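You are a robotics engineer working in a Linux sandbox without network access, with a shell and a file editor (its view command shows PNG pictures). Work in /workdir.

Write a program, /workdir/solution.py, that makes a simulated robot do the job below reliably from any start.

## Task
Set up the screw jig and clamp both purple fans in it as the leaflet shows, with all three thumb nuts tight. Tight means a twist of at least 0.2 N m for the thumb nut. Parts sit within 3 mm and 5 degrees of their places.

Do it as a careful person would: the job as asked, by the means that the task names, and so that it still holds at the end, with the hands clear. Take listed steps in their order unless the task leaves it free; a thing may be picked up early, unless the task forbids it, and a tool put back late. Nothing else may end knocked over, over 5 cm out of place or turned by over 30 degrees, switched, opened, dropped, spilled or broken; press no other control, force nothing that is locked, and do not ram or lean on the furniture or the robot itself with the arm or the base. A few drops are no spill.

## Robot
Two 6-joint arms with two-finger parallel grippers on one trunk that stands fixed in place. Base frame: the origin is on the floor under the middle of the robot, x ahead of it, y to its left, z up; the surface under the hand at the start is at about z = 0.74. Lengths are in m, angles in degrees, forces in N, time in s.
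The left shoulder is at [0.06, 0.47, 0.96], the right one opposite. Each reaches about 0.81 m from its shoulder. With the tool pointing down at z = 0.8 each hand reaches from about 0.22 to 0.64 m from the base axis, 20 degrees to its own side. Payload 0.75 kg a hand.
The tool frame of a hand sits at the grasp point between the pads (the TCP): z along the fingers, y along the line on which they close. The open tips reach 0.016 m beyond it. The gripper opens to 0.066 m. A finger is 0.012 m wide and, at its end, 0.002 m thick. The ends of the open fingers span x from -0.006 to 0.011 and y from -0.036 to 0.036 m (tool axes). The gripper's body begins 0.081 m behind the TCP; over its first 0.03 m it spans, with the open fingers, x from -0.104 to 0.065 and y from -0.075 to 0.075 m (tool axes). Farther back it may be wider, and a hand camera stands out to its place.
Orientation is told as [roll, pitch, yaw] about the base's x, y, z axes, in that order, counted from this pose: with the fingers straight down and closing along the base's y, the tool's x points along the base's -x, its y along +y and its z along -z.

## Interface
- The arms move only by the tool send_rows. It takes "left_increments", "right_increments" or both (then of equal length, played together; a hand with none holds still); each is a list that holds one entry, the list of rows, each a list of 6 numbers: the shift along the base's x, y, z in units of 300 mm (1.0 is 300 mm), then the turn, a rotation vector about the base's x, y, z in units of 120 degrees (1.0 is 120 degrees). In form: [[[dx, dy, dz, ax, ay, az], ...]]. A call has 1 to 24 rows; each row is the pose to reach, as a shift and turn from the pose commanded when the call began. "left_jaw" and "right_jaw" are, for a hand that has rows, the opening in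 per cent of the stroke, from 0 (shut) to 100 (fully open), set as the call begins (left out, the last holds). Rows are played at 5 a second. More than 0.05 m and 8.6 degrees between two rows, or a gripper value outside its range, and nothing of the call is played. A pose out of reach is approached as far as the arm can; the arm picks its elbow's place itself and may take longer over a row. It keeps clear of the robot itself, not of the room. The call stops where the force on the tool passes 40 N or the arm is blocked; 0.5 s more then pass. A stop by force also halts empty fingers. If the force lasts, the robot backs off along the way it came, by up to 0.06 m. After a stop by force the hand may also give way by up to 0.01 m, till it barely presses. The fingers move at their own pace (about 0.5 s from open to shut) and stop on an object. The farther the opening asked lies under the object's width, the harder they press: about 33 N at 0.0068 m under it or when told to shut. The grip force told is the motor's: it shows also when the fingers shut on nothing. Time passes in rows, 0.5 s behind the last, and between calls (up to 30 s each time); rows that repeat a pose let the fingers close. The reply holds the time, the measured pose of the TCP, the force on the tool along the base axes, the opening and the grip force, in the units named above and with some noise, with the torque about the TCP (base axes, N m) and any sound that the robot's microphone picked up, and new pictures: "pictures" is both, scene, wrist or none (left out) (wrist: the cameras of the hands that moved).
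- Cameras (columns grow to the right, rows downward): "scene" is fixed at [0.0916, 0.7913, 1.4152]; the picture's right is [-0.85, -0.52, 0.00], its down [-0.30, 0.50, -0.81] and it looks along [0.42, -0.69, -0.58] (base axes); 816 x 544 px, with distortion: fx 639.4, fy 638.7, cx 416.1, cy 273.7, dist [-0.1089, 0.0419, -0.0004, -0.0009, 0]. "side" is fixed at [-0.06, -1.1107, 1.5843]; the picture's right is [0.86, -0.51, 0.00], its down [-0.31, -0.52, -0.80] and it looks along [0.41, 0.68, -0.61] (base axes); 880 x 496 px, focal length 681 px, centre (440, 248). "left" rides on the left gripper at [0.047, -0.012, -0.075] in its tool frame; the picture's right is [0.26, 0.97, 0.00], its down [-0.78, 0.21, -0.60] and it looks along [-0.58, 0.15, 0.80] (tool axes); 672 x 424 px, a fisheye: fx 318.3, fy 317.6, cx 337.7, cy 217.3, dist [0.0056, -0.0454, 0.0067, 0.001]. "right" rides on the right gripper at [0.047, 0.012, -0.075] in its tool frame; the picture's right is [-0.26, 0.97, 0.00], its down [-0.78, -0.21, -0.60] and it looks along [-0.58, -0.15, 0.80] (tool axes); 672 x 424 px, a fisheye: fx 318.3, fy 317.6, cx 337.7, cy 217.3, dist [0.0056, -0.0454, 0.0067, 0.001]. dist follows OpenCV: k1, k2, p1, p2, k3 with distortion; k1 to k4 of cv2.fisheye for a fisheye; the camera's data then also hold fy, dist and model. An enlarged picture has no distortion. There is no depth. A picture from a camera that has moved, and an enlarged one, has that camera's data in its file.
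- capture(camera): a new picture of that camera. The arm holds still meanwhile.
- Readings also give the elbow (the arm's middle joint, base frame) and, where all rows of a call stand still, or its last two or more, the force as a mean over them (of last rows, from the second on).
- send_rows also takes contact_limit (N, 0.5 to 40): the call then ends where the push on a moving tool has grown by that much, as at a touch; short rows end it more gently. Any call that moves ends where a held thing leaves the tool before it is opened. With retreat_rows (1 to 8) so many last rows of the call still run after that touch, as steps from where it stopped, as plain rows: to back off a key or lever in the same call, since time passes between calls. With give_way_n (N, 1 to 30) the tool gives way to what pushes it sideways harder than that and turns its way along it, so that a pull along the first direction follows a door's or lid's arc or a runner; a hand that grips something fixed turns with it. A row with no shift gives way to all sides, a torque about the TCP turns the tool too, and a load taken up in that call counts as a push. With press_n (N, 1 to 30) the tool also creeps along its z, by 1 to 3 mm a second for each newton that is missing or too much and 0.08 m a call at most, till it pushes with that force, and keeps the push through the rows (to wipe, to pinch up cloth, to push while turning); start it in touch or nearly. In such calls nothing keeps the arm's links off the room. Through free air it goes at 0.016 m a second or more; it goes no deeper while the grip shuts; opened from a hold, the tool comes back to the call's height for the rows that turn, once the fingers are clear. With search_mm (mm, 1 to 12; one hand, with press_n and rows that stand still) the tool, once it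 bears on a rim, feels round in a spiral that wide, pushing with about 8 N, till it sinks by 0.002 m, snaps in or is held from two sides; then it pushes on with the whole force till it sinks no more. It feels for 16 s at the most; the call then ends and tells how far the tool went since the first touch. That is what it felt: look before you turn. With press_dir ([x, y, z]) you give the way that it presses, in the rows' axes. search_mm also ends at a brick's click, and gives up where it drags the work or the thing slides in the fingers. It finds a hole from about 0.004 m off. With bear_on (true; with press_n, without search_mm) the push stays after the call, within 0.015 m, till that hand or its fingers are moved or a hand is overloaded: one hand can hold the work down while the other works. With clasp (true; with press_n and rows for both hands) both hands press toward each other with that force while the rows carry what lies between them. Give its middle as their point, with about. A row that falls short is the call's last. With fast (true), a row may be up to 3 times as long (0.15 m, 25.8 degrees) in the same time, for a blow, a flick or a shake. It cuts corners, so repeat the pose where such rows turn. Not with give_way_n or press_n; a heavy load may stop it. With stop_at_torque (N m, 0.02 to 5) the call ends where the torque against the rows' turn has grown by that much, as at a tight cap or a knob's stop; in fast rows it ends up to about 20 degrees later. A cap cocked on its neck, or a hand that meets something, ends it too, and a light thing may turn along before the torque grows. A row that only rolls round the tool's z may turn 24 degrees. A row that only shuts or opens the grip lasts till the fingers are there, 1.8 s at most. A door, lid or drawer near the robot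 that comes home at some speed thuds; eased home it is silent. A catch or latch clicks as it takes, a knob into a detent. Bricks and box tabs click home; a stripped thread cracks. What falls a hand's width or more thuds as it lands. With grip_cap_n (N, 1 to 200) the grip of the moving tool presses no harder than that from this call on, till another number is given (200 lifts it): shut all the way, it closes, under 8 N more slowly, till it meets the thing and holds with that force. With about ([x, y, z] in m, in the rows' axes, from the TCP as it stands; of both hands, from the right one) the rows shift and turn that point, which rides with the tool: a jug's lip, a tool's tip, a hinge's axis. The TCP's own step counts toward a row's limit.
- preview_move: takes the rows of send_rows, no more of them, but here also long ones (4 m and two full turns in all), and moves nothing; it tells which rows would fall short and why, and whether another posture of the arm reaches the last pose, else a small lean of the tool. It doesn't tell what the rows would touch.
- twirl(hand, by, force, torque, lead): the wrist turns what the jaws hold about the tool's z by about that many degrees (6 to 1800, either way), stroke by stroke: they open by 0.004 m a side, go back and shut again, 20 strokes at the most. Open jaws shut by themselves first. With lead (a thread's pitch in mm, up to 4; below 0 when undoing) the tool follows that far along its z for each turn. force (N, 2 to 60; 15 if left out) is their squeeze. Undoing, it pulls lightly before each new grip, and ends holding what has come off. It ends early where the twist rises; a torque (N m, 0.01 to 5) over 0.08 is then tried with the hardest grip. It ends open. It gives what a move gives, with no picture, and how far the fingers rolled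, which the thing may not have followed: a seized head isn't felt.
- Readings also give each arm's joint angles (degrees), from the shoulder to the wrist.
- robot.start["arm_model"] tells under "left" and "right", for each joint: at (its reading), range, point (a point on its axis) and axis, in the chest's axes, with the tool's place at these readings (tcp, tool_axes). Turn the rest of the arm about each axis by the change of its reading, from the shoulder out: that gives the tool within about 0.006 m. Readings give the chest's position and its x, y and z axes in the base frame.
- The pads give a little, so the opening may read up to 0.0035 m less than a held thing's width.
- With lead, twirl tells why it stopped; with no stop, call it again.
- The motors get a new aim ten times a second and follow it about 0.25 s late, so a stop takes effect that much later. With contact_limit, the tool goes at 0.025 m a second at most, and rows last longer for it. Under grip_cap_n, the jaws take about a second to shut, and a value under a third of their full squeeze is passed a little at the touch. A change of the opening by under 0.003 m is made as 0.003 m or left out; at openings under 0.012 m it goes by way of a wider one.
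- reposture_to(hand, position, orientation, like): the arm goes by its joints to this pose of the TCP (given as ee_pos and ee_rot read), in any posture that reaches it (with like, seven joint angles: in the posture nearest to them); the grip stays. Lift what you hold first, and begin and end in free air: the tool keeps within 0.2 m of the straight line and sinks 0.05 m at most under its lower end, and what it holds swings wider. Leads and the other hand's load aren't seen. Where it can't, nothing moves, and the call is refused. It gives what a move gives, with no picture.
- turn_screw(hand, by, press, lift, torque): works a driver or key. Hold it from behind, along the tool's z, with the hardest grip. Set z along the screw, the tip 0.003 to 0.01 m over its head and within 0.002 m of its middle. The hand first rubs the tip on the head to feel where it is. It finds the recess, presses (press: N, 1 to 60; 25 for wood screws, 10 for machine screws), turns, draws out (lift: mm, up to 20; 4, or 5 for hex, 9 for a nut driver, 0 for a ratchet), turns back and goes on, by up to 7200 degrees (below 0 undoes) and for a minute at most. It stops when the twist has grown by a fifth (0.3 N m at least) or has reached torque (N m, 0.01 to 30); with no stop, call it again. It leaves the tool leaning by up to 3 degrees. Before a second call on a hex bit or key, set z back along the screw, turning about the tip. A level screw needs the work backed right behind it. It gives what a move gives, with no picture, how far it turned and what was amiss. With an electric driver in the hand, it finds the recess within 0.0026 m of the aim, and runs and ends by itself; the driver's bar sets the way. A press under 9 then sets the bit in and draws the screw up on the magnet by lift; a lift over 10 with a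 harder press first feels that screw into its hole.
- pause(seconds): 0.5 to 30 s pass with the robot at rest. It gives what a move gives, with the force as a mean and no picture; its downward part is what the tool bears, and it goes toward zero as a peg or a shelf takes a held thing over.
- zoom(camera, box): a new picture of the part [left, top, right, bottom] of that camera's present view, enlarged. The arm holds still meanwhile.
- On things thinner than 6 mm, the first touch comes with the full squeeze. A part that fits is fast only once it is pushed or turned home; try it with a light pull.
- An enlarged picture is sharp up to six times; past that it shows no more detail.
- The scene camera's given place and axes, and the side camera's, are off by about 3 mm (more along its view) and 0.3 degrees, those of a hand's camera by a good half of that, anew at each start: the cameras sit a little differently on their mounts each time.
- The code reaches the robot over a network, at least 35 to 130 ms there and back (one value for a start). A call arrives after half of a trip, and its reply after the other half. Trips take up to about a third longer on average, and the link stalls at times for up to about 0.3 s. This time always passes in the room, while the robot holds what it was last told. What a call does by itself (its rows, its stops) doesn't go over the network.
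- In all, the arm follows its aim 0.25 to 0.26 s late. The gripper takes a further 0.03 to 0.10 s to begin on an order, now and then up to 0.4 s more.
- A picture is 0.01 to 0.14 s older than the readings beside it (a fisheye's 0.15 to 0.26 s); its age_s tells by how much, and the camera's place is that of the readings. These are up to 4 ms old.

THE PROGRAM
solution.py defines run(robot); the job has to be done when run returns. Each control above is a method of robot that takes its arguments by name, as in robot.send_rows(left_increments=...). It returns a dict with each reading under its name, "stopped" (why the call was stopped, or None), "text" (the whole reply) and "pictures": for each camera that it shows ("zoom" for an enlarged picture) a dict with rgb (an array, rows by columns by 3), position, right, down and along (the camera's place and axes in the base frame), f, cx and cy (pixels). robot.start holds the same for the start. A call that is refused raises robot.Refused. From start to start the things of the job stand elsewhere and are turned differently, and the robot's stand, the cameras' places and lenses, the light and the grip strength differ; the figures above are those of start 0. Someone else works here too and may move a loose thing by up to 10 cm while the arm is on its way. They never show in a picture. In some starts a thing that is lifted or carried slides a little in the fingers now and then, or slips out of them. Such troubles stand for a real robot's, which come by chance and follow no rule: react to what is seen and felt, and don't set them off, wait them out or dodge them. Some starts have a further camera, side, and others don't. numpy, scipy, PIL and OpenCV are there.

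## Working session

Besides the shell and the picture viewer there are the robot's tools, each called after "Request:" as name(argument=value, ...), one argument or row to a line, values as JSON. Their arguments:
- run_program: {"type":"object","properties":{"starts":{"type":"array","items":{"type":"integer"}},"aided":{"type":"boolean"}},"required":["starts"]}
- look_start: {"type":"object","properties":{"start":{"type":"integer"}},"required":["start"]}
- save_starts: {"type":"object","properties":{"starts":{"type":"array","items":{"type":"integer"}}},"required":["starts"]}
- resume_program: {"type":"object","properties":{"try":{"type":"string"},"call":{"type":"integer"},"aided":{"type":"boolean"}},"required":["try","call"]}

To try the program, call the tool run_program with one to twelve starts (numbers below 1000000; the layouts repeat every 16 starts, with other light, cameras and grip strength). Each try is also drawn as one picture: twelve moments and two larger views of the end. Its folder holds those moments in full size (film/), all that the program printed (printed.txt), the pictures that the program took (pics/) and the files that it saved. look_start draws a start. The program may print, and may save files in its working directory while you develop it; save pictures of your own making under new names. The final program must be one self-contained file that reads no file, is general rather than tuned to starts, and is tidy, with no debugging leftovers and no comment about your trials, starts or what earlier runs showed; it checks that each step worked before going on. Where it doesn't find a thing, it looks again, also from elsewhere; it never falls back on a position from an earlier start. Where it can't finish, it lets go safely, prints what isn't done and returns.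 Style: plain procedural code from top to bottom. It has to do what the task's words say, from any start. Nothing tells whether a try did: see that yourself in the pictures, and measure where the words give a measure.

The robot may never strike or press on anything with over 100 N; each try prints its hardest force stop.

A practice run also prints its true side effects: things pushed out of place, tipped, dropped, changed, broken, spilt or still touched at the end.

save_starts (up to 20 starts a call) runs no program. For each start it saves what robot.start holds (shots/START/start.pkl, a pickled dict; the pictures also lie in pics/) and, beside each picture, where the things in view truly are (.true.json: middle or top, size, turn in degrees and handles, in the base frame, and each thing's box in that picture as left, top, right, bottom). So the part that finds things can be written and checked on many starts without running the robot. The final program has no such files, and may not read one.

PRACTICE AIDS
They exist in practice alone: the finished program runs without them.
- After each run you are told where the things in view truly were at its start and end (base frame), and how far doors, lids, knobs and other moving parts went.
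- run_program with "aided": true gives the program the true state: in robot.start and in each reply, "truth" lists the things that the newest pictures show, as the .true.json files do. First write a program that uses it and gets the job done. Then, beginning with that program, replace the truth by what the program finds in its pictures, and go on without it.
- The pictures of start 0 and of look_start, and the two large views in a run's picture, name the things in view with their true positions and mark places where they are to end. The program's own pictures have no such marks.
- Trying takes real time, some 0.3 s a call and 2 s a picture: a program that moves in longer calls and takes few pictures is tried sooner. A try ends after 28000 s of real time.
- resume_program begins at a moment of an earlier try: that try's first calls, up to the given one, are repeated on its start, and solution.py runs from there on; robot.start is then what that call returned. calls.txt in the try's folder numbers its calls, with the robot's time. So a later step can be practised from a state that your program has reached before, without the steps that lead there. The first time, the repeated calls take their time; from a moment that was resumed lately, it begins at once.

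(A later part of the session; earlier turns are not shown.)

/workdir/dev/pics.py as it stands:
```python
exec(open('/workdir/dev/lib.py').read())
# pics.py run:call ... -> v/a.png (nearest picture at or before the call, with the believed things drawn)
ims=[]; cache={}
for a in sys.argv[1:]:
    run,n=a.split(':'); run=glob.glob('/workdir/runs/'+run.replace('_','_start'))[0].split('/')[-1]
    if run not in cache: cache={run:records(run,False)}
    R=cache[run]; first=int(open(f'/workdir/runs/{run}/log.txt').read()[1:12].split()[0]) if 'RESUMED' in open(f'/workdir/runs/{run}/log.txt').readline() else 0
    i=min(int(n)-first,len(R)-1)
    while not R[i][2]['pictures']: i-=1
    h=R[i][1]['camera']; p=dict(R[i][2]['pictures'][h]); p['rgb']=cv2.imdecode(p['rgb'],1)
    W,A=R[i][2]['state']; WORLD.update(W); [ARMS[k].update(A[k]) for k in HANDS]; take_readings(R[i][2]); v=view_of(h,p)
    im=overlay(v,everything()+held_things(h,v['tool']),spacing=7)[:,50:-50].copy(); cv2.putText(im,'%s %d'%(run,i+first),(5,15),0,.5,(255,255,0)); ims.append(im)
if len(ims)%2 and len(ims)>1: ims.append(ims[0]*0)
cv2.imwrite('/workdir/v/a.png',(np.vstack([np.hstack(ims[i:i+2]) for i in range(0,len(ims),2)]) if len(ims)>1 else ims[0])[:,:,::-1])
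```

Request:
run_program(
  starts=[1,2,5,6,7,9,10,11,12,13,14,15],
  aided=true,
)

```text
start 1: the program ran to its end; ended at 1980 s after 1131 calls; force stops 0; side effects: none; picture: runs/023_start1/film.png
truly, at the start (base frame, m): jig plate middle [0.495, 0.05, 0.781], turned -90.0 degrees; locating pin middle [0.357, 0.523, 0.76], turned 93.0 degrees; guide bush middle [0.548, 0.538, 0.75], turned -21.0 degrees; locating pin middle [0.418, 0.233, 0.76], turned 105.0 degrees; guide bush middle [0.455, 0.41, 0.75], turned -1.0 degrees; locating pin middle [0.305, 0.133, 0.76], turned 155.0 degrees; guide bush middle [0.334, 0.013, 0.75], turned 167.0 degrees; locating pin middle [0.671, 0.177, 0.76], turned 72.0 degrees; guide bush middle [0.326, 0.061, 0.75], turned 8.0 degrees; handle saddle middle [0.425, -0.432, 0.749], turned -53.0 degrees; purple hand fan middle [0.565, 0.289, 0.761], turned -86.0 degrees; spacer sleeve middle [0.548, -0.37, 0.756], turned -168.0 degrees; handle saddle middle [0.331, -0.219, 0.749], turned -106.0 degrees; purple hand fan middle [0.585, 0.428, 0.761], turned -90.0 degrees; spacer sleeve middle [0.638, -0.388, 0.756], turned -147.0 degrees; tail stop middle [0.688, -0.353, 0.75], turned -83.0 degrees
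truly, at the end (base frame, m): jig plate middle [0.49, 0.054, 0.781], turned -88.0 degrees; locating pin middle [0.58, 0.157, 0.766], turned 119.0 degrees; guide bush middle [0.428, 0.104, 0.801], turned -86.0 degrees; locating pin middle [0.582, 0.082, 0.766], turned -167.0 degrees; guide bush middle [0.427, 0.125, 0.801], turned -55.0 degrees; locating pin middle [0.586, -0.042, 0.766], turned 103.0 degrees; guide bush middle [0.431, -0.02, 0.801], turned 137.0 degrees; locating pin middle [0.584, 0.033, 0.766], turned 61.0 degrees; guide bush middle [0.43, 0.001, 0.801], turned 16.0 degrees; handle saddle middle [0.427, 0.115, 0.767], turned -88.0 degrees; purple hand fan middle [0.5, -0.008, 0.779], turned -88.0 degrees; spacer sleeve middle [0.425, 0.17, 0.774], turned -97.0 degrees; handle saddle middle [0.431, -0.01, 0.767], turned -88.0 degrees; purple hand fan middle [0.497, 0.116, 0.779], turned -88.0 degrees; spacer sleeve middle [0.433, -0.066, 0.774], turned -99.0 degrees; tail stop middle [0.394, 0.052, 0.768], turned -88.0 degrees
Done: both fans are clamped in the jig and all three thumb nuts are tight.

start 2: the program ran to its end; ended at 1010 s after 428 calls; force stops 0; side effects: none; picture: runs/023_start2/film.png
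truly, at the start (base frame, m): jig plate middle [0.495, 0.0, 0.781], turned -90.0 degrees; locating pin middle [0.426, 0.187, 0.76], turned -79.0 degrees; guide bush middle [0.423, 0.368, 0.75], turned -95.0 degrees; locating pin middle [0.42, 0.284, 0.76], turned 100.0 degrees; guide bush middle [0.38, 0.177, 0.75], turned -64.0 degrees; locating pin middle [0.302, -0.003, 0.76], turned 152.0 degrees; guide bush middle [0.305, 0.131, 0.75], turned 146.0 degrees; locating pin middle [0.421, 0.424, 0.76], turned -152.0 degrees; guide bush middle [0.322, 0.434, 0.75], turned -92.0 degrees; handle saddle middle [0.332, -0.099, 0.749], turned -124.0 degrees; purple hand fan middle [0.559, 0.225, 0.761], turned -94.0 degrees; spacer sleeve middle [0.312, -0.25, 0.756], turned -55.0 degrees; handle saddle middle [0.505, -0.49, 0.749], turned 180.0 degrees; purple hand fan middle [0.544, 0.347, 0.761], turned -89.0 degrees; spacer sleeve middle [0.48, -0.326, 0.756], turned -156.0 degrees; tail stop middle [0.605, -0.505, 0.75], turned 78.0 degrees
truly, at the end (base frame, m): jig plate middle [0.495, 0.0, 0.781], turned -90.0 degrees; locating pin middle [0.426, 0.187, 0.76], turned -79.0 degrees; guide bush middle [0.423, 0.368, 0.75], turned -95.0 degrees; locating pin middle [0.328, 0.066, 0.746], turned 42.0 degrees; guide bush middle [0.38, 0.177, 0.75], turned -64.0 degrees; locating pin middle [0.302, -0.003, 0.76], turned 152.0 degrees; guide bush middle [0.305, 0.131, 0.75], turned 146.0 degrees; locating pin middle [0.333, 0.037, 0.746], turned 112.0 degrees; guide bush middle [0.322, 0.434, 0.75], turned -92.0 degrees; handle saddle middle [0.332, -0.099, 0.749], turned -124.0 degrees; purple hand fan middle [0.559, 0.225, 0.761], turned -94.0 degrees; spacer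 sleeve middle [0.312, -0.25, 0.756], turned -55.0 degrees; handle saddle middle [0.505, -0.49, 0.749], turned 180.0 degrees; purple hand fan middle [0.544, 0.347, 0.761], turned -89.0 degrees; spacer sleeve middle [0.48, -0.326, 0.756], turned -156.0 degrees; tail stop middle [0.605, -0.505, 0.75], turned 78.0 degrees
Not done: not all in place: pin, saddle, tail stop, fan, sleeve, bridge, bush, clamp bar, nut; no nut is tight

start 5: the program ran to its end; ended at 1711 s after 980 calls; force stops 0; side effects: none; picture: runs/023_start5/film.png
truly, at the start (base frame, m): jig plate middle [0.445, 0.15, 0.781], turned -90.0 degrees; locating pin middle [0.257, 0.47, 0.76], turned -25.0 degrees; guide bush middle [0.376, 0.352, 0.75], turned 176.0 degrees; locating pin middle [0.624, 0.3, 0.76], turned 25.0 degrees; guide bush middle [0.276, 0.29, 0.75], turned -126.0 degrees; locating pin middle [0.242, 0.504, 0.76], turned -71.0 degrees; guide bush middle [0.325, 0.573, 0.75], turned 106.0 degrees; locating pin middle [0.272, 0.237, 0.76], turned -53.0 degrees; guide bush middle [0.283, 0.1, 0.75], turned 122.0 degrees; handle saddle middle [0.273, -0.014, 0.749], turned 67.0 degrees; purple hand fan middle [0.522, 0.393, 0.761], turned -94.0 degrees; spacer sleeve middle [0.493, -0.193, 0.756], turned -165.0 degrees; handle saddle middle [0.283, -0.322, 0.749], turned -12.0 degrees; purple hand fan middle [0.471, 0.522, 0.761], turned -93.0 degrees; spacer sleeve middle [0.29, -0.094, 0.756], turned 66.0 degrees; tail stop middle [0.476, -0.238, 0.75], turned -6.0 degrees
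truly, at the end (base frame, m): jig plate middle [0.44, 0.153, 0.781], turned -90.0 degrees; locating pin middle [0.532, 0.177, 0.766], turned -75.0 degrees; guide bush middle [0.379, 0.205, 0.801], turned 164.0 degrees; locating pin middle [0.532, 0.053, 0.766], turned -9.0 degrees; guide bush middle [0.378, 0.081, 0.801], turned -134.0 degrees; locating pin middle [0.533, 0.252, 0.766], turned -101.0 degrees; guide bush middle [0.38, 0.226, 0.801], turned 12.0 degrees; locating pin middle [0.532, 0.128, 0.766], turned -73.0 degrees; guide bush middle [0.378, 0.102, 0.801], turned 107.0 degrees; handle saddle middle [0.379, 0.215, 0.767], turned 90.0 degrees; purple hand fan middle [0.448, 0.091, 0.779], turned -90.0 degrees; spacer sleeve middle [0.378, 0.035, 0.774], turned -136.0 degrees; handle saddle middle [0.378, 0.092, 0.767], turned -90.0 degrees; purple hand fan middle [0.448, 0.215, 0.779], turned -90.0 degrees; spacer sleeve middle [0.38, 0.271, 0.774], turned 65.0 degrees; tail stop middle [0.344, 0.154, 0.768], turned 90.0 degrees
Done: both fans are clamped in the jig and all three thumb nuts are tight.

start 6: the program ran to its end; ended at 945 s after 434 calls; force stops 0; side effects: none; picture: runs/023_start6/film.png
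truly, at the start (base frame, m): jig plate middle [0.545, -0.05, 0.781], turned -90.0 degrees; locating pin middle [0.395, -0.045, 0.76], turned -87.0 degrees; guide bush middle [0.35, 0.181, 0.75], turned -65.0 degrees; locating pin middle [0.358, 0.038, 0.76], turned 35.0 degrees; guide bush middle [0.484, 0.235, 0.75], turned -159.0 degrees; locating pin middle [0.365, -0.094, 0.76], turned 68.0 degrees; guide bush middle [0.394, 0.367, 0.75], turned -106.0 degrees; locating pin middle [0.471, 0.346, 0.76], turned 19.0 degrees; guide bush middle [0.359, -0.033, 0.75], turned -133.0 degrees; handle saddle middle [0.623, -0.517, 0.749], turned 43.0 degrees; purple hand fan middle [0.607, 0.178, 0.761], turned -88.0 degrees; spacer sleeve middle [0.444, -0.275, 0.756], turned 28.0 degrees; handle saddle middle [0.365, -0.163, 0.749], turned -130.0 degrees; purple hand fan middle [0.618, 0.316, 0.761], turned -84.0 degrees; spacer sleeve middle [0.625, -0.351, 0.756], turned -64.0 degrees; tail stop middle [0.526, -0.394, 0.75], turned 1.0 degrees
truly, at the end (base frame, m): jig plate middle [0.545, -0.05, 0.781], turned -90.0 degrees; locating pin middle [0.395, -0.045, 0.76], turned -87.0 degrees; guide bush middle [0.35, 0.181, 0.75], turned -65.0 degrees; locating pin middle [0.637, -0.149, 0.766], turned 6.0 degrees; locating pin middle [0.365, -0.094, 0.76], turned 68.0 degrees; guide bush middle [0.394, 0.367, 0.75], turned -106.0 degrees; guide bush middle [0.359, -0.033, 0.75], turned -133.0 degrees; handle saddle middle [0.623, -0.517, 0.749], turned 43.0 degrees; purple hand fan middle [0.607, 0.178, 0.761], turned -88.0 degrees; spacer sleeve middle [0.444, -0.275, 0.756], turned 28.0 degrees; handle saddle middle [0.365, -0.163, 0.749], turned -130.0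 degrees; purple hand fan middle [0.618, 0.316, 0.761], turned -84.0 degrees; spacer sleeve middle [0.625, -0.351, 0.756], turned -64.0 degrees; tail stop middle [0.526, -0.394, 0.75], turned 1.0 degrees; guide bridge middle [0.544, -0.228, 0.745], turned -1.0 degrees; head strap middle [0.569, -0.302, 0.744], turned 0.0 degrees
Not done: not all in place: pin, saddle, tail stop, fan, sleeve, bridge, bush, clamp bar, nut; no nut is tight

start 7: the program ran to its end; ended at 40 s after 30 calls; force stops 0; side effects: none; picture: runs/023_start7/film.png
truly, at the start (base frame, m): jig plate middle [0.445, 0.05, 0.781], turned -90.0 degrees; locating pin middle [0.413, 0.402, 0.76], turned 63.0 degrees; guide bush middle [0.241, 0.291, 0.75], turned 55.0 degrees; locating pin middle [0.397, 0.503, 0.76], turned -166.0 degrees; guide bush middle [0.357, 0.228, 0.75], turned -44.0 degrees; locating pin middle [0.354, 0.478, 0.76], turned -45.0 degrees; guide bush middle [0.254, 0.363, 0.75], turned 2.0 degrees; locating pin middle [0.281, 0.193, 0.76], turned -7.0 degrees; guide bush middle [0.386, 0.349, 0.75], turned 41.0 degrees; handle saddle middle [0.292, -0.334, 0.749], turned 45.0 degrees; purple hand fan middle [0.518, 0.281, 0.761], turned -92.0 degrees; spacer sleeve middle [0.493, -0.293, 0.756], turned 14.0 degrees; handle saddle middle [0.286, -0.421, 0.749], turned 27.0 degrees; purple hand fan middle [0.554, 0.42, 0.761], turned -90.0 degrees; spacer sleeve middle [0.281, -0.252, 0.756], turned -116.0 degrees; tail stop middle [0.476, -0.404, 0.75], turned -150.0 degrees
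truly, at the end (base frame, m): jig plate middle [0.445, 0.05, 0.781], turned -90.0 degrees; locating pin middle [0.413, 0.402, 0.76], turned 63.0 degrees; guide bush middle [0.241, 0.291, 0.75], turned 55.0 degrees; locating pin middle [0.397, 0.503, 0.76], turned -166.0 degrees; guide bush middle [0.357, 0.228, 0.75], turned -44.0 degrees; locating pin middle [0.354, 0.478, 0.76], turned -45.0 degrees; guide bush middle [0.254, 0.363, 0.75], turned 2.0 degrees; locating pin middle [0.281, 0.193, 0.76], turned -7.0 degrees; guide bush middle [0.386, 0.349, 0.75], turned 41.0 degrees; handle saddle middle [0.292, -0.334, 0.749], turned 45.0 degrees; purple hand fan middle [0.518, 0.281, 0.761], turned -92.0 degrees; spacer sleeve middle [0.493, -0.293, 0.756], turned 14.0 degrees; handle saddle middle [0.286, -0.421, 0.749], turned 27.0 degrees; purple hand fan middle [0.554, 0.42, 0.761], turned -90.0 degrees; spacer sleeve middle [0.281, -0.252, 0.756], turned -116.0 degrees; tail stop middle [0.476, -0.404, 0.75], turned -150.0 degrees
Not done: the job stopped at a refused call (row 5 steps farther than a row can; nothing moved)

start 9: the program ran to its end; ended at 1791 s after 1009 calls; force stops 0; side effects: none; picture: runs/023_start9/film.png
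truly, at the start (base frame, m): jig plate middle [0.495, 0.05, 0.781], turned -90.0 degrees; locating pin middle [0.51, 0.473, 0.76], turned 146.0 degrees; guide bush middle [0.39, 0.235, 0.75], turned 48.0 degrees; locating pin middle [0.316, 0.467, 0.76], turned 176.0 degrees; guide bush middle [0.473, 0.381, 0.75], turned 20.0 degrees; locating pin middle [0.668, 0.162, 0.76], turned 124.0 degrees; guide bush middle [0.335, 0.52, 0.75], turned -64.0 degrees; locating pin middle [0.332, 0.111, 0.76], turned -106.0 degrees; guide bush middle [0.653, 0.124, 0.75], turned -36.0 degrees; handle saddle middle [0.321, -0.086, 0.749], turned -51.0 degrees; purple hand fan middle [0.524, 0.284, 0.761], turned -87.0 degrees; spacer sleeve middle [0.384, -0.325, 0.756], turned -142.0 degrees; handle saddle middle [0.371, -0.232, 0.749], turned -96.0 degrees; purple hand fan middle [0.635, 0.432, 0.761], turned -91.0 degrees; spacer sleeve middle [0.37, -0.381, 0.756], turned 149.0 degrees; tail stop middle [0.631, -0.294, 0.75], turned 177.0 degrees
truly, at the end (base frame, m): jig plate middle [0.49, 0.053, 0.781], turned -88.0 degrees; locating pin middle [0.582, 0.08, 0.766], turned -16.0 degrees; guide bush middle [0.431, 0.0, 0.801], turned 47.0 degrees; locating pin middle [0.58, 0.155, 0.766], turned 62.0 degrees; guide bush middle [0.431, -0.021, 0.801], turned 4.0 degrees; locating pin middle [0.583, 0.031, 0.766], turned 112.0 degrees; guide bush middle [0.428, 0.102, 0.801], turned -134.0 degrees; locating pin middle [0.586, -0.043, 0.766], turned -167.0 degrees; guide bush middle [0.428, 0.124, 0.801], turned -107.0 degrees; handle saddle middle [0.428, 0.114, 0.767], turned -88.0 degrees; purple hand fan middle [0.497, 0.115, 0.779], turned -89.0 degrees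; spacer sleeve middle [0.426, 0.17, 0.774], turned -139.0 degrees; handle saddle middle [0.431, -0.011, 0.767], turned -88.0 degrees; purple hand fan middle [0.5, -0.009, 0.779], turned -88.0 degrees; spacer sleeve middle [0.432, -0.067, 0.774], turned -141.0 degrees; tail stop middle [0.394, 0.051, 0.768], turned -89.0 degrees
Done: both fans are clamped in the jig and all three thumb nuts are tight.

start 10: the program ran to its end; ended at 999 s after 419 calls; force stops 2, the hardest at 40 N; side effects: none; picture: runs/023_start10/film.png
truly, at the start (base frame, m): jig plate middle [0.395, 0.0, 0.781], turned -90.0 degrees; locating pin middle [0.327, 0.235, 0.76], turned -138.0 degrees; guide bush middle [0.281, 0.439, 0.75], turned -45.0 degrees; locating pin middle [0.196, 0.235, 0.76], turned 51.0 degrees; guide bush middle [0.242, 0.171, 0.75], turned -139.0 degrees; locating pin middle [0.236, 0.424, 0.76], turned 8.0 degrees; guide bush middle [0.224, 0.114, 0.75], turned 106.0 degrees; locating pin middle [0.279, 0.477, 0.76], turned -147.0 degrees; guide bush middle [0.228, 0.05, 0.75], turned 174.0 degrees; handle saddle middle [0.212, -0.022, 0.749], turned 175.0 degrees; purple hand fan middle [0.448, 0.234, 0.761], turned -90.0 degrees; spacer sleeve middle [0.238, -0.075, 0.756], turned 26.0 degrees; handle saddle middle [0.318, -0.525, 0.749], turned -17.0 degrees; purple hand fan middle [0.448, 0.366, 0.761], turned -75.0 degrees; spacer sleeve middle [0.558, -0.108, 0.756], turned -147.0 degrees; tail stop middle [0.357, -0.342, 0.75], turned -21.0 degrees
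truly, at the end (base frame, m): jig plate middle [0.397, -0.002, 0.781], turned -91.0 degrees; locating pin middle [0.489, -0.103, 0.766], turned -36.0 degrees; guide bush middle [0.377, 0.423, 0.75], turned -153.0 degrees; locating pin middle [0.196, 0.235, 0.76], turned 51.0 degrees; guide bush middle [0.242, 0.171, 0.75], turned -139.0 degrees; locating pin middle [0.489, 0.022, 0.766], turned -159.0 degrees; guide bush middle [0.224, 0.114, 0.75], turned 106.0 degrees; locating pin middle [0.489, -0.028, 0.766], turned 57.0 degrees; guide bush middle [0.228, 0.05, 0.75], turned 174.0 degrees; handle saddle middle [0.212, -0.022, 0.749], turned 175.0 degrees; purple hand fan middle [0.448, 0.234, 0.761], turned -90.0 degrees; spacer sleeve middle [0.238, -0.075, 0.756], turned 26.0 degrees; handle saddle middle [0.318, -0.525, 0.749], turned -17.0 degrees; purple hand fan middle [0.448, 0.366, 0.761], turned -75.0 degrees; spacer sleeve middle [0.558, -0.108, 0.756], turned -147.0 degrees; tail stop middle [0.357, -0.342, 0.75], turned -21.0 degrees
Not done: not all in place: pin, saddle, tail stop, fan, sleeve, bridge, bush, clamp bar, nut; no nut is tight

start 11: the program ran to its end; ended at 863 s after 455 calls; force stops 0; side effects: none; picture: runs/023_start11/film.png
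truly, at the start (base frame, m): jig plate middle [0.469, 0.069, 0.781], turned -179.0 degrees; locating pin middle [0.237, 0.212, 0.76], turned 33.0 degrees; guide bush middle [0.355, 0.273, 0.75], turned 37.0 degrees; locating pin middle [0.407, 0.257, 0.76], turned -75.0 degrees; guide bush middle [0.572, 0.248, 0.75], turned -137.0 degrees; locating pin middle [0.311, 0.282, 0.76], turned -27.0 degrees; guide bush middle [0.439, 0.227, 0.75], turned 78.0 degrees; locating pin middle [0.531, 0.225, 0.76], turned -126.0 degrees; guide bush middle [0.25, 0.405, 0.75], turned -157.0 degrees; handle saddle middle [0.267, 0.003, 0.749], turned 167.0 degrees; purple hand fan middle [0.512, 0.344, 0.761], turned -87.0 degrees; spacer sleeve middle [0.362, -0.208, 0.756], turned 49.0 degrees; handle saddle middle [0.287, -0.291, 0.749], turned 106.0 degrees; purple hand fan middle [0.475, 0.496, 0.761], turned -73.0 degrees; spacer sleeve middle [0.333, -0.364, 0.756], turned 115.0 degrees; tail stop middle [0.473, -0.262, 0.75], turned 151.0 degrees
truly, at the end (base frame, m): jig plate middle [0.469, 0.069, 0.781], turned -179.0 degrees; locating pin middle [0.237, 0.212, 0.76], turned 33.0 degrees; guide bush middle [0.355, 0.273, 0.75], turned 37.0 degrees; locating pin middle [0.496, -0.023, 0.766], turned -170.0 degrees; guide bush middle [0.572, 0.248, 0.75], turned -137.0 degrees; locating pin middle [0.311, 0.282, 0.76], turned -27.0 degrees; guide bush middle [0.439, 0.227, 0.75], turned 78.0 degrees; locating pin middle [0.57, -0.021, 0.766], turned 126.0 degrees; guide bush middle [0.25, 0.405, 0.75], turned -157.0 degrees; handle saddle middle [0.267, 0.003, 0.749], turned 167.0 degrees; purple hand fan middle [0.512, 0.344, 0.761], turned -87.0 degrees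; spacer sleeve middle [0.362, -0.208, 0.756], turned 49.0 degrees; handle saddle middle [0.287, -0.291, 0.749], turned 106.0 degrees; purple hand fan middle [0.475, 0.496, 0.761], turned -73.0 degrees; spacer sleeve middle [0.333, -0.364, 0.756], turned 115.0 degrees; tail stop middle [0.473, -0.262, 0.75], turned 151.0 degrees
Not done: not all in place: pin, saddle, tail stop, fan, sleeve, bridge, bush, clamp bar, nut; no nut is tight

start 12: the program ran to its end; ended at 1725 s after 975 calls; force stops 0; side effects: none; picture: runs/023_start12/film.png
truly, at the start (base frame, m): jig plate middle [0.445, 0.05, 0.781], turned -90.0 degrees; locating pin middle [0.293, 0.125, 0.76], turned 35.0 degrees; guide bush middle [0.266, 0.52, 0.75], turned -86.0 degrees; locating pin middle [0.265, 0.215, 0.76], turned -46.0 degrees; guide bush middle [0.329, 0.246, 0.75], turned 87.0 degrees; locating pin middle [0.332, 0.535, 0.76], turned -83.0 degrees; guide bush middle [0.386, 0.233, 0.75], turned 26.0 degrees; locating pin middle [0.599, 0.029, 0.76], turned -19.0 degrees; guide bush middle [0.274, -0.017, 0.75], turned 151.0 degrees; handle saddle middle [0.438, -0.222, 0.749], turned 164.0 degrees; purple hand fan middle [0.514, 0.293, 0.761], turned -96.0 degrees; spacer sleeve middle [0.287, -0.42, 0.756], turned 67.0 degrees; handle saddle middle [0.326, -0.159, 0.749], turned 17.0 degrees; purple hand fan middle [0.477, 0.411, 0.761], turned -90.0 degrees; spacer sleeve middle [0.515, -0.367, 0.756], turned 86.0 degrees; tail stop middle [0.585, -0.249, 0.75], turned -170.0 degrees
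truly, at the end (base frame, m): jig plate middle [0.442, 0.053, 0.781], turned -89.0 degrees; locating pin middle [0.536, -0.044, 0.766], turned 12.0 degrees; guide bush middle [0.38, 0.103, 0.801], turned -162.0 degrees; locating pin middle [0.535, 0.031, 0.766], turned 59.0 degrees; guide bush middle [0.379, 0.124, 0.801], turned 104.0 degrees; locating pin middle [0.534, 0.08, 0.766], turned -55.0 degrees; guide bush middle [0.381, 0.0, 0.801], turned 8.0 degrees; locating pin middle [0.532, 0.155, 0.766], turned -82.0 degrees; guide bush middle [0.382, -0.021, 0.801], turned 136.0 degrees; handle saddle middle [0.379, 0.114, 0.767], turned -89.0 degrees; purple hand fan middle [0.451, -0.008, 0.779], turned -89.0 degrees; spacer sleeve middle [0.382, -0.066, 0.774], turned 146.0 degrees; handle saddle middle [0.382, -0.01, 0.767], turned 91.0 degrees; purple hand fan middle [0.448, 0.116, 0.779], turned -89.0 degrees; spacer sleeve middle [0.378, 0.17, 0.774], turned -98.0 degrees; tail stop middle [0.345, 0.051, 0.768], turned -89.0 degrees
Done: both fans are clamped in the jig and all three thumb nuts are tight.

start 13: the program ran to its end; ended at 682 s after 400 calls; force stops 0; side effects: jg stop on the floor; picture: runs/023_start13/film.png
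truly, at the start (base frame, m): jig plate middle [0.495, 0.1, 0.781], turned -90.0 degrees; locating pin middle [0.548, 0.548, 0.76], turned 137.0 degrees; guide bush middle [0.444, 0.555, 0.75], turned -79.0 degrees; locating pin middle [0.428, 0.504, 0.76], turned -45.0 degrees; guide bush middle [0.366, 0.602, 0.75], turned -149.0 degrees; locating pin middle [0.515, 0.545, 0.76], turned 66.0 degrees; guide bush middle [0.331, 0.264, 0.75], turned -30.0 degrees; locating pin middle [0.375, 0.275, 0.76], turned -134.0 degrees; guide bush middle [0.337, 0.066, 0.75], turned -68.0 degrees; handle saddle middle [0.325, -0.002, 0.749], turned 58.0 degrees; purple hand fan middle [0.551, 0.323, 0.761], turned -96.0 degrees; spacer sleeve middle [0.403, -0.305, 0.756], turned 158.0 degrees; handle saddle middle [0.396, -0.179, 0.749], turned 51.0 degrees; purple hand fan middle [0.55, 0.46, 0.761], turned -90.0 degrees; spacer sleeve middle [0.354, -0.389, 0.756], turned 40.0 degrees; tail stop middle [0.514, -0.251, 0.75], turned -4.0 degrees
truly, at the end (base frame, m): jig plate middle [0.495, 0.1, 0.781], turned -90.0 degrees; locating pin middle [0.587, 0.0, 0.766], turned -175.0 degrees; guide bush middle [0.444, 0.555, 0.75], turned -79.0 degrees; locating pin middle [0.587, 0.199, 0.766], turned -111.0 degrees; guide bush middle [0.366, 0.602, 0.75], turned -149.0 degrees; locating pin middle [0.588, 0.075, 0.766], turned 101.0 degrees; guide bush middle [0.331, 0.264, 0.75], turned -30.0 degrees; locating pin middle [0.587, 0.125, 0.766], turned -62.0 degrees; guide bush middle [0.337, 0.066, 0.75], turned -68.0 degrees; handle saddle middle [0.433, 0.162, 0.767], turned 90.0 degrees; purple hand fan middle [0.551, 0.323, 0.761], turned -96.0 degrees; spacer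 sleeve middle [0.403, -0.305, 0.756], turned 158.0 degrees; handle saddle middle [0.434, 0.038, 0.767], turned 90.0 degrees; purple hand fan middle [0.55, 0.46, 0.761], turned -90.0 degrees; spacer sleeve middle [0.354, -0.389, 0.756], turned 40.0 degrees; tail stop middle [0.194, -0.184, 0.044], turned -77.0 degrees
Not done: not all in place: tail stop, fan, sleeve, bridge, bush, clamp bar, nut; no nut is tight

start 14: the program ran to its end; ended at 1900 s after 1125 calls; force stops 0; side effects: none; picture: runs/023_start14/film.png
truly, at the start (base frame, m): jig plate middle [0.545, 0.05, 0.781], turned -90.0 degrees; locating pin middle [0.746, 0.358, 0.76], turned 93.0 degrees; guide bush middle [0.415, 0.465, 0.75], turned 130.0 degrees; locating pin middle [0.382, 0.215, 0.76], turned 173.0 degrees; guide bush middle [0.382, 0.541, 0.75], turned 153.0 degrees; locating pin middle [0.472, 0.263, 0.76], turned -77.0 degrees; guide bush middle [0.727, 0.205, 0.75], turned 124.0 degrees; locating pin middle [0.37, 0.493, 0.76], turned 144.0 degrees; guide bush middle [0.618, 0.531, 0.75], turned -28.0 degrees; handle saddle middle [0.378, -0.135, 0.749], turned -176.0 degrees; purple hand fan middle [0.602, 0.299, 0.761], turned -90.0 degrees; spacer sleeve middle [0.409, -0.311, 0.756], turned 166.0 degrees; handle saddle middle [0.616, -0.462, 0.749], turned -67.0 degrees; purple hand fan middle [0.6, 0.41, 0.761], turned -90.0 degrees; spacer sleeve middle [0.38, -0.268, 0.756], turned 143.0 degrees; tail stop middle [0.486, -0.435, 0.75], turned 165.0 degrees
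truly, at the end (base frame, m): jig plate middle [0.543, 0.052, 0.781], turned -89.0 degrees; locating pin middle [0.634, 0.152, 0.766], turned 66.0 degrees; guide bush middle [0.482, -0.001, 0.801], turned 170.0 degrees; locating pin middle [0.637, -0.047, 0.766], turned 79.0 degrees; guide bush middle [0.481, 0.102, 0.801], turned 110.0 degrees; locating pin middle [0.636, 0.028, 0.766], turned 35.0 degrees; guide bush middle [0.481, 0.123, 0.801], turned 31.0 degrees; locating pin middle [0.635, 0.077, 0.766], turned -149.0 degrees; guide bush middle [0.482, -0.022, 0.801], turned -64.0 degrees; handle saddle middle [0.481, 0.113, 0.767], turned -89.0 degrees; purple hand fan middle [0.552, -0.01, 0.779], turned -89.0 degrees; spacer sleeve middle [0.483, -0.067, 0.774], turned 135.0 degrees; handle saddle middle [0.482, -0.011, 0.767], turned 91.0 degrees; purple hand fan middle [0.549, 0.114, 0.779], turned -89.0 degrees; spacer sleeve middle [0.48, 0.169, 0.774], turned -173.0 degrees; tail stop middle [0.447, 0.05, 0.768], turned 91.0 degrees
Done: both fans are clamped in the jig and all three thumb nuts are tight.

start 15: the program ran to its end; ended at 1820 s after 1021 calls; force stops 0; side effects: none; picture: runs/023_start15/film.png
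truly, at the start (base frame, m): jig plate middle [0.495, -0.05, 0.781], turned -90.0 degrees; locating pin middle [0.501, 0.123, 0.76], turned -109.0 degrees; guide bush middle [0.368, 0.399, 0.75], turned -89.0 degrees; locating pin middle [0.342, 0.088, 0.76], turned -98.0 degrees; guide bush middle [0.429, 0.12, 0.75], turned 51.0 degrees; locating pin middle [0.545, 0.125, 0.76], turned 86.0 degrees; guide bush middle [0.307, 0.195, 0.75], turned 59.0 degrees; locating pin middle [0.307, 0.322, 0.76], turned -126.0 degrees; guide bush middle [0.418, 0.284, 0.75], turned -151.0 degrees; handle saddle middle [0.33, -0.25, 0.749], turned 91.0 degrees; purple hand fan middle [0.561, 0.2, 0.761], turned -90.0 degrees; spacer sleeve middle [0.385, -0.344, 0.756], turned 9.0 degrees; handle saddle middle [0.415, -0.582, 0.749], turned -3.0 degrees; purple hand fan middle [0.547, 0.336, 0.761], turned -83.0 degrees; spacer sleeve middle [0.378, -0.494, 0.756], turned -82.0 degrees; tail stop middle [0.476, -0.429, 0.75], turned 19.0 degrees
truly, at the end (base frame, m): jig plate middle [0.493, -0.052, 0.781], turned -91.0 degrees; locating pin middle [0.585, -0.078, 0.766], turned -146.0 degrees; guide bush middle [0.433, 0.021, 0.801], turned -164.0 degrees; locating pin middle [0.584, -0.153, 0.766], turned -125.0 degrees; guide bush middle [0.431, -0.124, 0.801], turned 104.0 degrees; locating pin middle [0.587, 0.045, 0.766], turned 141.0 degrees; guide bush middle [0.431, -0.103, 0.801], turned -69.0 degrees; locating pin middle [0.586, -0.029, 0.766], turned 91.0 degrees; guide bush middle [0.432, 0.0, 0.801], turned 163.0 degrees; handle saddle middle [0.433, 0.011, 0.767], turned 89.0 degrees; purple hand fan middle [0.501, -0.114, 0.779], turned -91.0 degrees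; spacer sleeve middle [0.433, 0.066, 0.774], turned 147.0 degrees; handle saddle middle [0.431, -0.114, 0.767], turned 89.0 degrees; purple hand fan middle [0.501, 0.009, 0.779], turned -91.0 degrees; spacer sleeve middle [0.43, -0.17, 0.774], turned -39.0 degrees; tail stop middle [0.396, -0.051, 0.768], turned 89.0 degrees
Done: both fans are clamped in the jig and all three thumb nuts are tight.
```

```bash
cd /workdir; python3 dev/sum.py 023 brief | grep -E "start(2|6|7|10|11|13) " | cut -c1-900
```

```text
023_start10 [419 999] real 1423.87 cpu 358.97 MB 171 | 53:pinL45w1[held0.94/2mm/4d] 78:pinL30w2[held0.00/0mm/0d] 160:pinL0[loc0.63] 169:pinL30[loc0.00] 172:pinL10[seek, seek, seek, loc0.21] 184:pinL10[loc0.40] 187:pinL20[seek, seek, seek, loc0.46] 207:pinL60[loc0.50] 217:pinL30[STOP(the force on the tool passed)] 218:pinL30[loc0.42] 223:pinL20[seek, loc0.25] 242:pinR55>[STOP(the force on the tool passed)] 267:pinR55>[loc0.66] 280:pinL45[loc0.69] 321:pinR45[loc0.63] 335:pinR35[loc0.62] 349:pinL35[loc0.59] 375:pinR45[loc0.68] 389:pinL45[loc0.66] 403:pinR45[loc0.64]
023_start11 [455 863] real 1266.6 cpu 267.71 MB 171 | 68:pinL30w5 95:pinL55[loc0.68] 107:pinL55>[loc0.66] 119:pinL55[loc0.64] 134:pinL55>[loc0.65] 146:pinL45[loc0.64] 158:pinL45[loc0.67] 170:pinL35[loc0.60] 184:pinL45[loc0.67] 196:pinL45[loc0.68] 208:pinL35[loc0.62] 222:pinL55[loc0.69] 238:pinL45[loc0.60] 249:pinL45[loc0.67] 261:pinL35[loc0.62] 276:pinL55>[loc0.68] 289:pinL55[loc0.46] 304:pinL45[loc0.62] 315:pinL45[loc0.66] 327:pinL35[loc0.69] 341:pinL55>[loc0.65] 353:pinL55[loc0.64] 365:pinL45[loc0.53] 376:pinL45[loc0.62] 388:pinL35[loc0.65] 402:pinL55>[loc0.67] 430:pinL45[loc0.65] 442:pinL45[loc0.64]
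023_start13 [400 682] real 1074.46 cpu 124.19 MB 171 | 108:pinL20[check0.59/1.4] 173:tailR30w12[seek, loc0.58, held0.86/3mm/8d, nothome, held0.76/8mm/8d, nothome, held0.80/4mm/8d, nothome, held0.89/2mm/5d, nothome, held0.72/4mm/5d, nothome, FAILED while holding 15.6, held0.66/4mm/3d, held0.89/4mm/2d, nothome, loc0.10, seek, seek, seek, seek, seek, seek, seek, seek, seek, seek, seek, seek] 296:tail[seek, seek, seek, seek, seek, seek, seek, seek, seek, seek, seek, seek, seek, seek, seek, seek, seek, seek, seek, seek, seek, seek, seek, seek, seek, seek, seek, seek, seek, seek, seek, seek]
023_start2 [428 1010] real 1416.37 cpu 364.99 MB 169 | 50:pinL0>[seek, seek] 80:pinL0>[seek, seek, seek, seek, seek] 115:pinL55>[loc0.25] 119:pinR55>[seek, loc0.38] 128:pin[NOTE no plan] 168:pinL55[loc0.67] 192:pinR45[loc0.66] 203:pinR45[loc0.59] 215:pinR35[loc0.58] 239:pinR45[loc0.61] 265:pinR35[loc0.54] 282:pinR55[loc0.68] 295:pinR45[loc0.66] 309:pinR45[loc0.63] 335:pinR35[loc0.57] 349:pinL55>[loc0.68] 386:pinR45[loc0.58] 412:pinR35[loc0.60]
023_start6 [434 944] real 1327.41 cpu 321.9 MB 171 | 38:pinR30[check0.62/0.2, seek] 72:pinR55[loc0.66] 84:pinR55>[loc0.64] 122:pinR55[loc0.69] 134:pinR45[loc0.68] 145:pinR45[loc0.63] 157:pinR35[loc0.58] 171:pinL45>[loc0.66] 185:pinL45>[loc0.68] 210:pinR45[loc0.60] 222:pinR35[loc0.63] 236:pinR55>[loc0.62] 248:pinL45>[loc0.63] 285:pinL45>[loc0.67] 298:pinL35>[loc0.58] 309:pinL35>[loc0.51] 347:pinR45[loc0.66] 359:pinR55>[loc0.64] 385:pinR35[loc0.65] 401:pinL55>[loc0.66] 428:pinL45>[loc0.63]
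023_start7 [29 40] real 75.23 cpu 7.32 MB 170 | 
```

```bash
cd /workdir && grep -E "noticed pin|identify pin" runs/023_start11/log.txt | head -8 | cut -c1-120; sed -n '/^\[95 .*MARK/,/^\[119 .*MARK/p' runs/023_start11/log.txt | grep -v "way" | cut -c1-140 | head -16; python3 dev/pics.py 023_11:99 023_6:76 023_2:54 023_10:172
```

```text
[44 71]   identify pin 1.5 [520.7 207.4 760. ] [0. 0. 1.] None
[44 71]   noticed pin [520.7 207.4 760. ] [0. 0. 1.]
[44 71]   identify pin 1.55 [398.  237.8 760. ] [0. 0. 1.] None
[44 71]   noticed pin [398.  237.8 760. ] [0. 0. 1.]
[44 71]   identify pin 1.28 [299.6 260.4 760. ] [0. 0. 1.] None
[44 71]   noticed pin [299.6 260.4 760. ] [0. 0. 1.]
[47 102]   identify pin 1.0 [389.8 415.3 757.3] [-1.  0.  0.] None
[71 142]   identify pin 1.47 [472.3 168.4 764. ] [-1.  0.  0.] None
[95 188] MARK pin
[95 188]   plan left 10.9 True [ -8.7   0.   36.2   0.  -55.    0. ] [492.3 169.1 764. ] [441.3 -43.2 746. ] False
[99 199]   locate 0.68 61 1.45 1.0 [-0.9  1.7  1.   0.  -0.1  0.3]
[101 202]   settle [ 2.3 -0.2  1.  -0.5 -1.2 -0.2]
[102 204]   settle [ 0.4 -1.1  0.3 -0.2 -0.5 -0.3]
[103 205]   gripped 0.0 [ 0.  -0.8  0.2 -0.1 -0.4 -0.3]
[107 208] MARK pin
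[107 208]   plan left 17.08 False [12.6  0.  30.7  0.  55.   0. ] [491.4 171.  764. ] [340.  60. 758.] False
[111 221]   locate 0.66 66 1.44 1.0 [ 1.3 -1.3  1.3 -0.  -0.1 -0.2]
[111 221]   identify pin 1.39 [473.1 168.8 764. ] [-1.  0.  0.] None
[113 225]   settle [-0.4  0.3  1.1  0.6  1.9  0.4]
[114 226]   settle [-0.1  0.2 -0.   0.3  0.8  0.4]
[115 227]   gripped 0.0 [-0.3  0.4 -0.2  0.3  0.8  0.4]
[119 231] MARK pin
```

View /workdir/v/a.png

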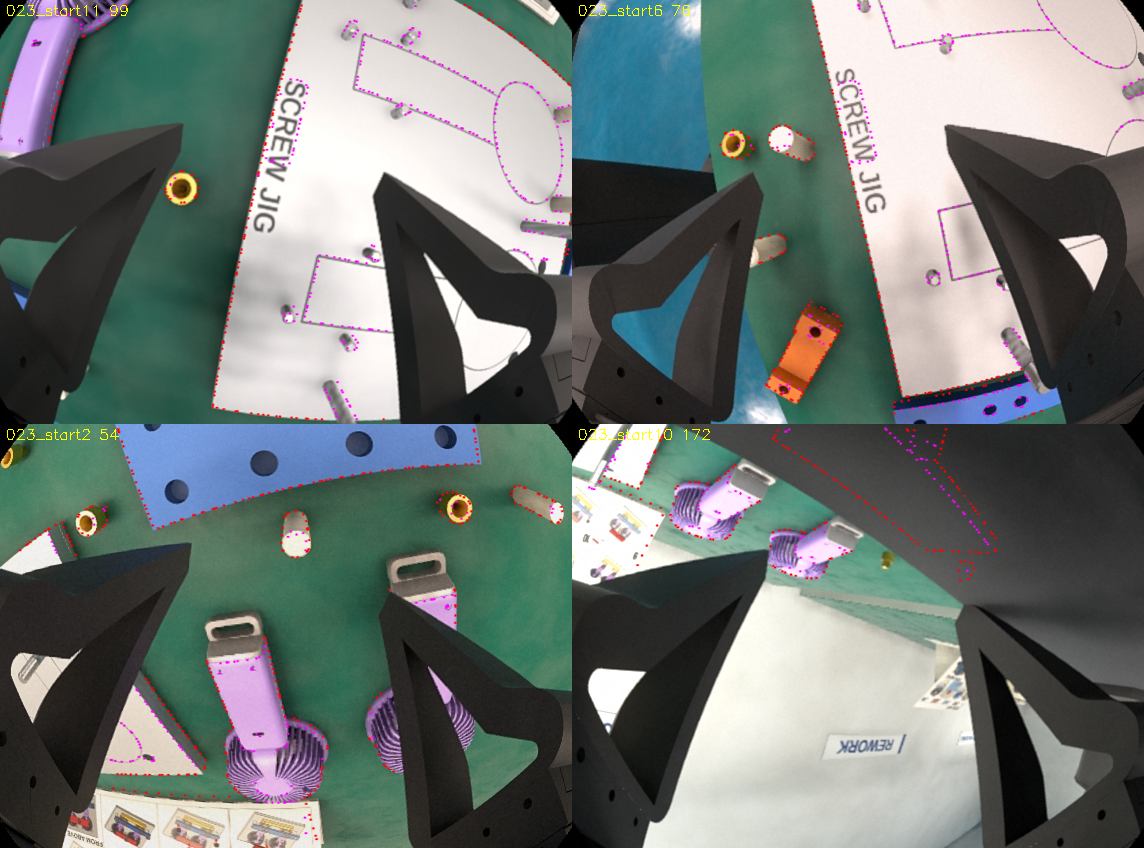

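```bash
cd /workdir && sed -n '/^\[50 .*MARK/,/^\[80 .*MARK/p' runs/023_start2/log.txt | grep -v "way\|lock" | cut -c1-130 | sed 's/  */ /g' | head -18; echo; sed -n '/^\[160 .*MARK/,/^\[267 .*MARK/p' runs/023_start10/log.txt | grep -E "plan|STOP|locate|grip" | cut -c1-150| sed 's/  */ /g'; python3 dev/pics.py 023_2:66 023_2:70 023_13:200 023_13:206
```

```text
[50 112] MARK pin
[50 112] plan left 4.09 False [ 3.4 0. 36.5 0. 0. 0. ] [416.7 278.5 740. ] [350. 40. 740.] False
[54 125] locate 0.79 63 1.42 1.0 [-0.2 0.5 0.7 0. -0. 0. ]
[54 125] identify pin 1.42 [416.5 279. 760. ] [0. 0. 1.] None
[54 125] refit pin [413.6 418.5 760. ] [413.5 419.1 760. ] 0.44 1.0
[56 129] settle [-0.7 2.1 1.3 0.2 -0.2 0.1]
[57 131] settle [-1.5 -2.1 -1.9 0.1 0.2 0.1]
[58 132] settle [-0.3 -1.2 -0.8 0.1 0.2 0.1]
[59 133] gripped 10.6 [-0.4 -1.6 -0.5 0.2 0.3 0. ]
[61 134] held 0.89 90 [-0.4 0. 0.2 0.1 0.3 -0. ]
[63 139] held 0.87 88 [-0.1 0. 0.4 0. 0.1 -0. ]
[63 139] identify pin 1.07 [369.3 107. 774.3] [-0.3 -0.4 0.8] True
[63 139] identify pin 1.21 [377.8 9.7 764. ] [-1. 0. 0.] None
[63 139] identify pin 1.25 [406.4 106.1 805.2] [0. 0. 1.] None
[64 142] near [-0.2 0.5 -3.9 0. -0.3 0. ]
[65 144] slide 0 [ 0.2 0.3 -0.3 0.2 -0.2 -0. ] [ 0.7 -0.4 11.6]
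[67 145] held 0.85 86 [-0. 0. 0.1 -0. 0. 0. ]
[67 145] home True [ 0.1 0.3 -0.2 0.1 -0.1 0. ] 0.32

[160 292] plan left 10.03 True [ 3.4 0. 36.5 0. 0. 0. ] [209.6 245.6 740. ] [495.1 99. 746. ] False
[163 297] locate 0.63 44 1.05 1.0 [ 0.3 -0.1 0.4 -0. -0. -0. ]
[169 306] plan left 13.37 True [ -1.1 0. 38.6 0. -30. 0. ] [209.9 245.5 740. ] [495.1 99. 746. ] False
[172 314] locate 0.0 0 0.0 0.43 [0. 0. 0. 0. 0. 0.]
[181 330] plan left 0.11 True [ 2. 0. 37.7 0. -10. 0. ] [317.9 130.5 789.3] [495.1 99. 746. ] False
[184 336] locate 0.21 16 1.15 1.0 [ 7. -0.2 0.2 0. 0. -0. ]
[184 336] plan left 0.11 True [ 2. 0. 37.7 0. -10. 0. ] [282.6 42.7 758. ] [495.1 99. 746. ] False
[187 341] locate 0.4 34 1.26 1.0 [-2.6 4.5 -0.2 -0. -0. 0. ]
[196 357] plan left 2.06 True [ 0.5 0. 38.4 0. -20. 0. ] [452.1 5.1 758. ] [495.1 99. 746. ] False
[199 366] locate 0.46 41 1.3 0.91 [ 3.2 -2.2 0.2 -0. -0. 0. ]
[207 379] plan left 11.62 True [ -5.2 0. 36. 0. -60. 0. ] [455.4 3. 758. ] [495.1 99. 746. ] False
[211 395] locate 0.5 21 1.34 0.36 [-2.8 -1. -3.4 0.1 0.2 -0.1]
[217 413] plan left 8.67 True [ -1.1 0. 38.6 0. -30. 0. ] [452.5 2. 758. ] [495.1 99. 746. ] False
[218 418] STOPPED send_rows stopped in row 11 (left hand): the force on the tool passed its limit at 40 N (the readings are from after the stop); the 
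[218 418] plan left 8.67 True [ -1.1 0. 38.6 0. -30. 0. ] [452.5 2. 758. ] [495.1 99. 746. ] False
[223 427] locate 0.42 27 1.29 0.95 [ 4.1 -11.3 0.6 0. 0. -0. ]
[226 432] plan left 2.46 True [ 0.5 0. 38.4 0. -20. 0. ] [455.7 1.3 758. ] [495.1 99. 746. ] False
[229 438] locate 0.25 15 1.17 0.88 [ 2. 8.2 0.2 -0. 0. -0. ]
[229 438] plan left 11.15 True [ -8.7 0. 36.2 0. -55. 0. ] [281.9 -11.9 764. ] [495.1 99. 746. ] False
[232 449] locate 0.75 70 1.53 1.0 [ 0.3 -2.6 1.8 -0.1 0. 0.1]
[238 458] gripped 0.0 [ 0.3 0.2 0.5 -0.3 -0.1 0. ]
[242 461] plan right 17.13 False [ -8.7 0. 36.2 0. -55. 0. ] [284.1 25.5 764. ] [390. 60. 758.] False
[246 477] locate 0.75 69 1.52 1.0 [-0.2 -4.7 1.3 0.1 0. -0.1]
[251 485] gripped 0.0 [-0.7 -0.8 0.8 0.1 -0.5 -0.1]
[253 487] STOPPED send_rows stopped in row 1 (right hand): the force on the tool passed its limit at 40 N (the readings are from after the stop); the 
[255 489] plan left 22.13 True [ -8.7 0. 36.2 0. -55. 0. ] [282. -19.2 764. ] [495.1 99. 746. ] False
[259 508] locate 0.74 72 1.52 1.0 [ 0.4 4.8 1.7 -0.1 0. -0. ]
[263 515] gripped 0.0 [-0.2 -0.4 -0.5 -0.1 0.1 -0.2]
```

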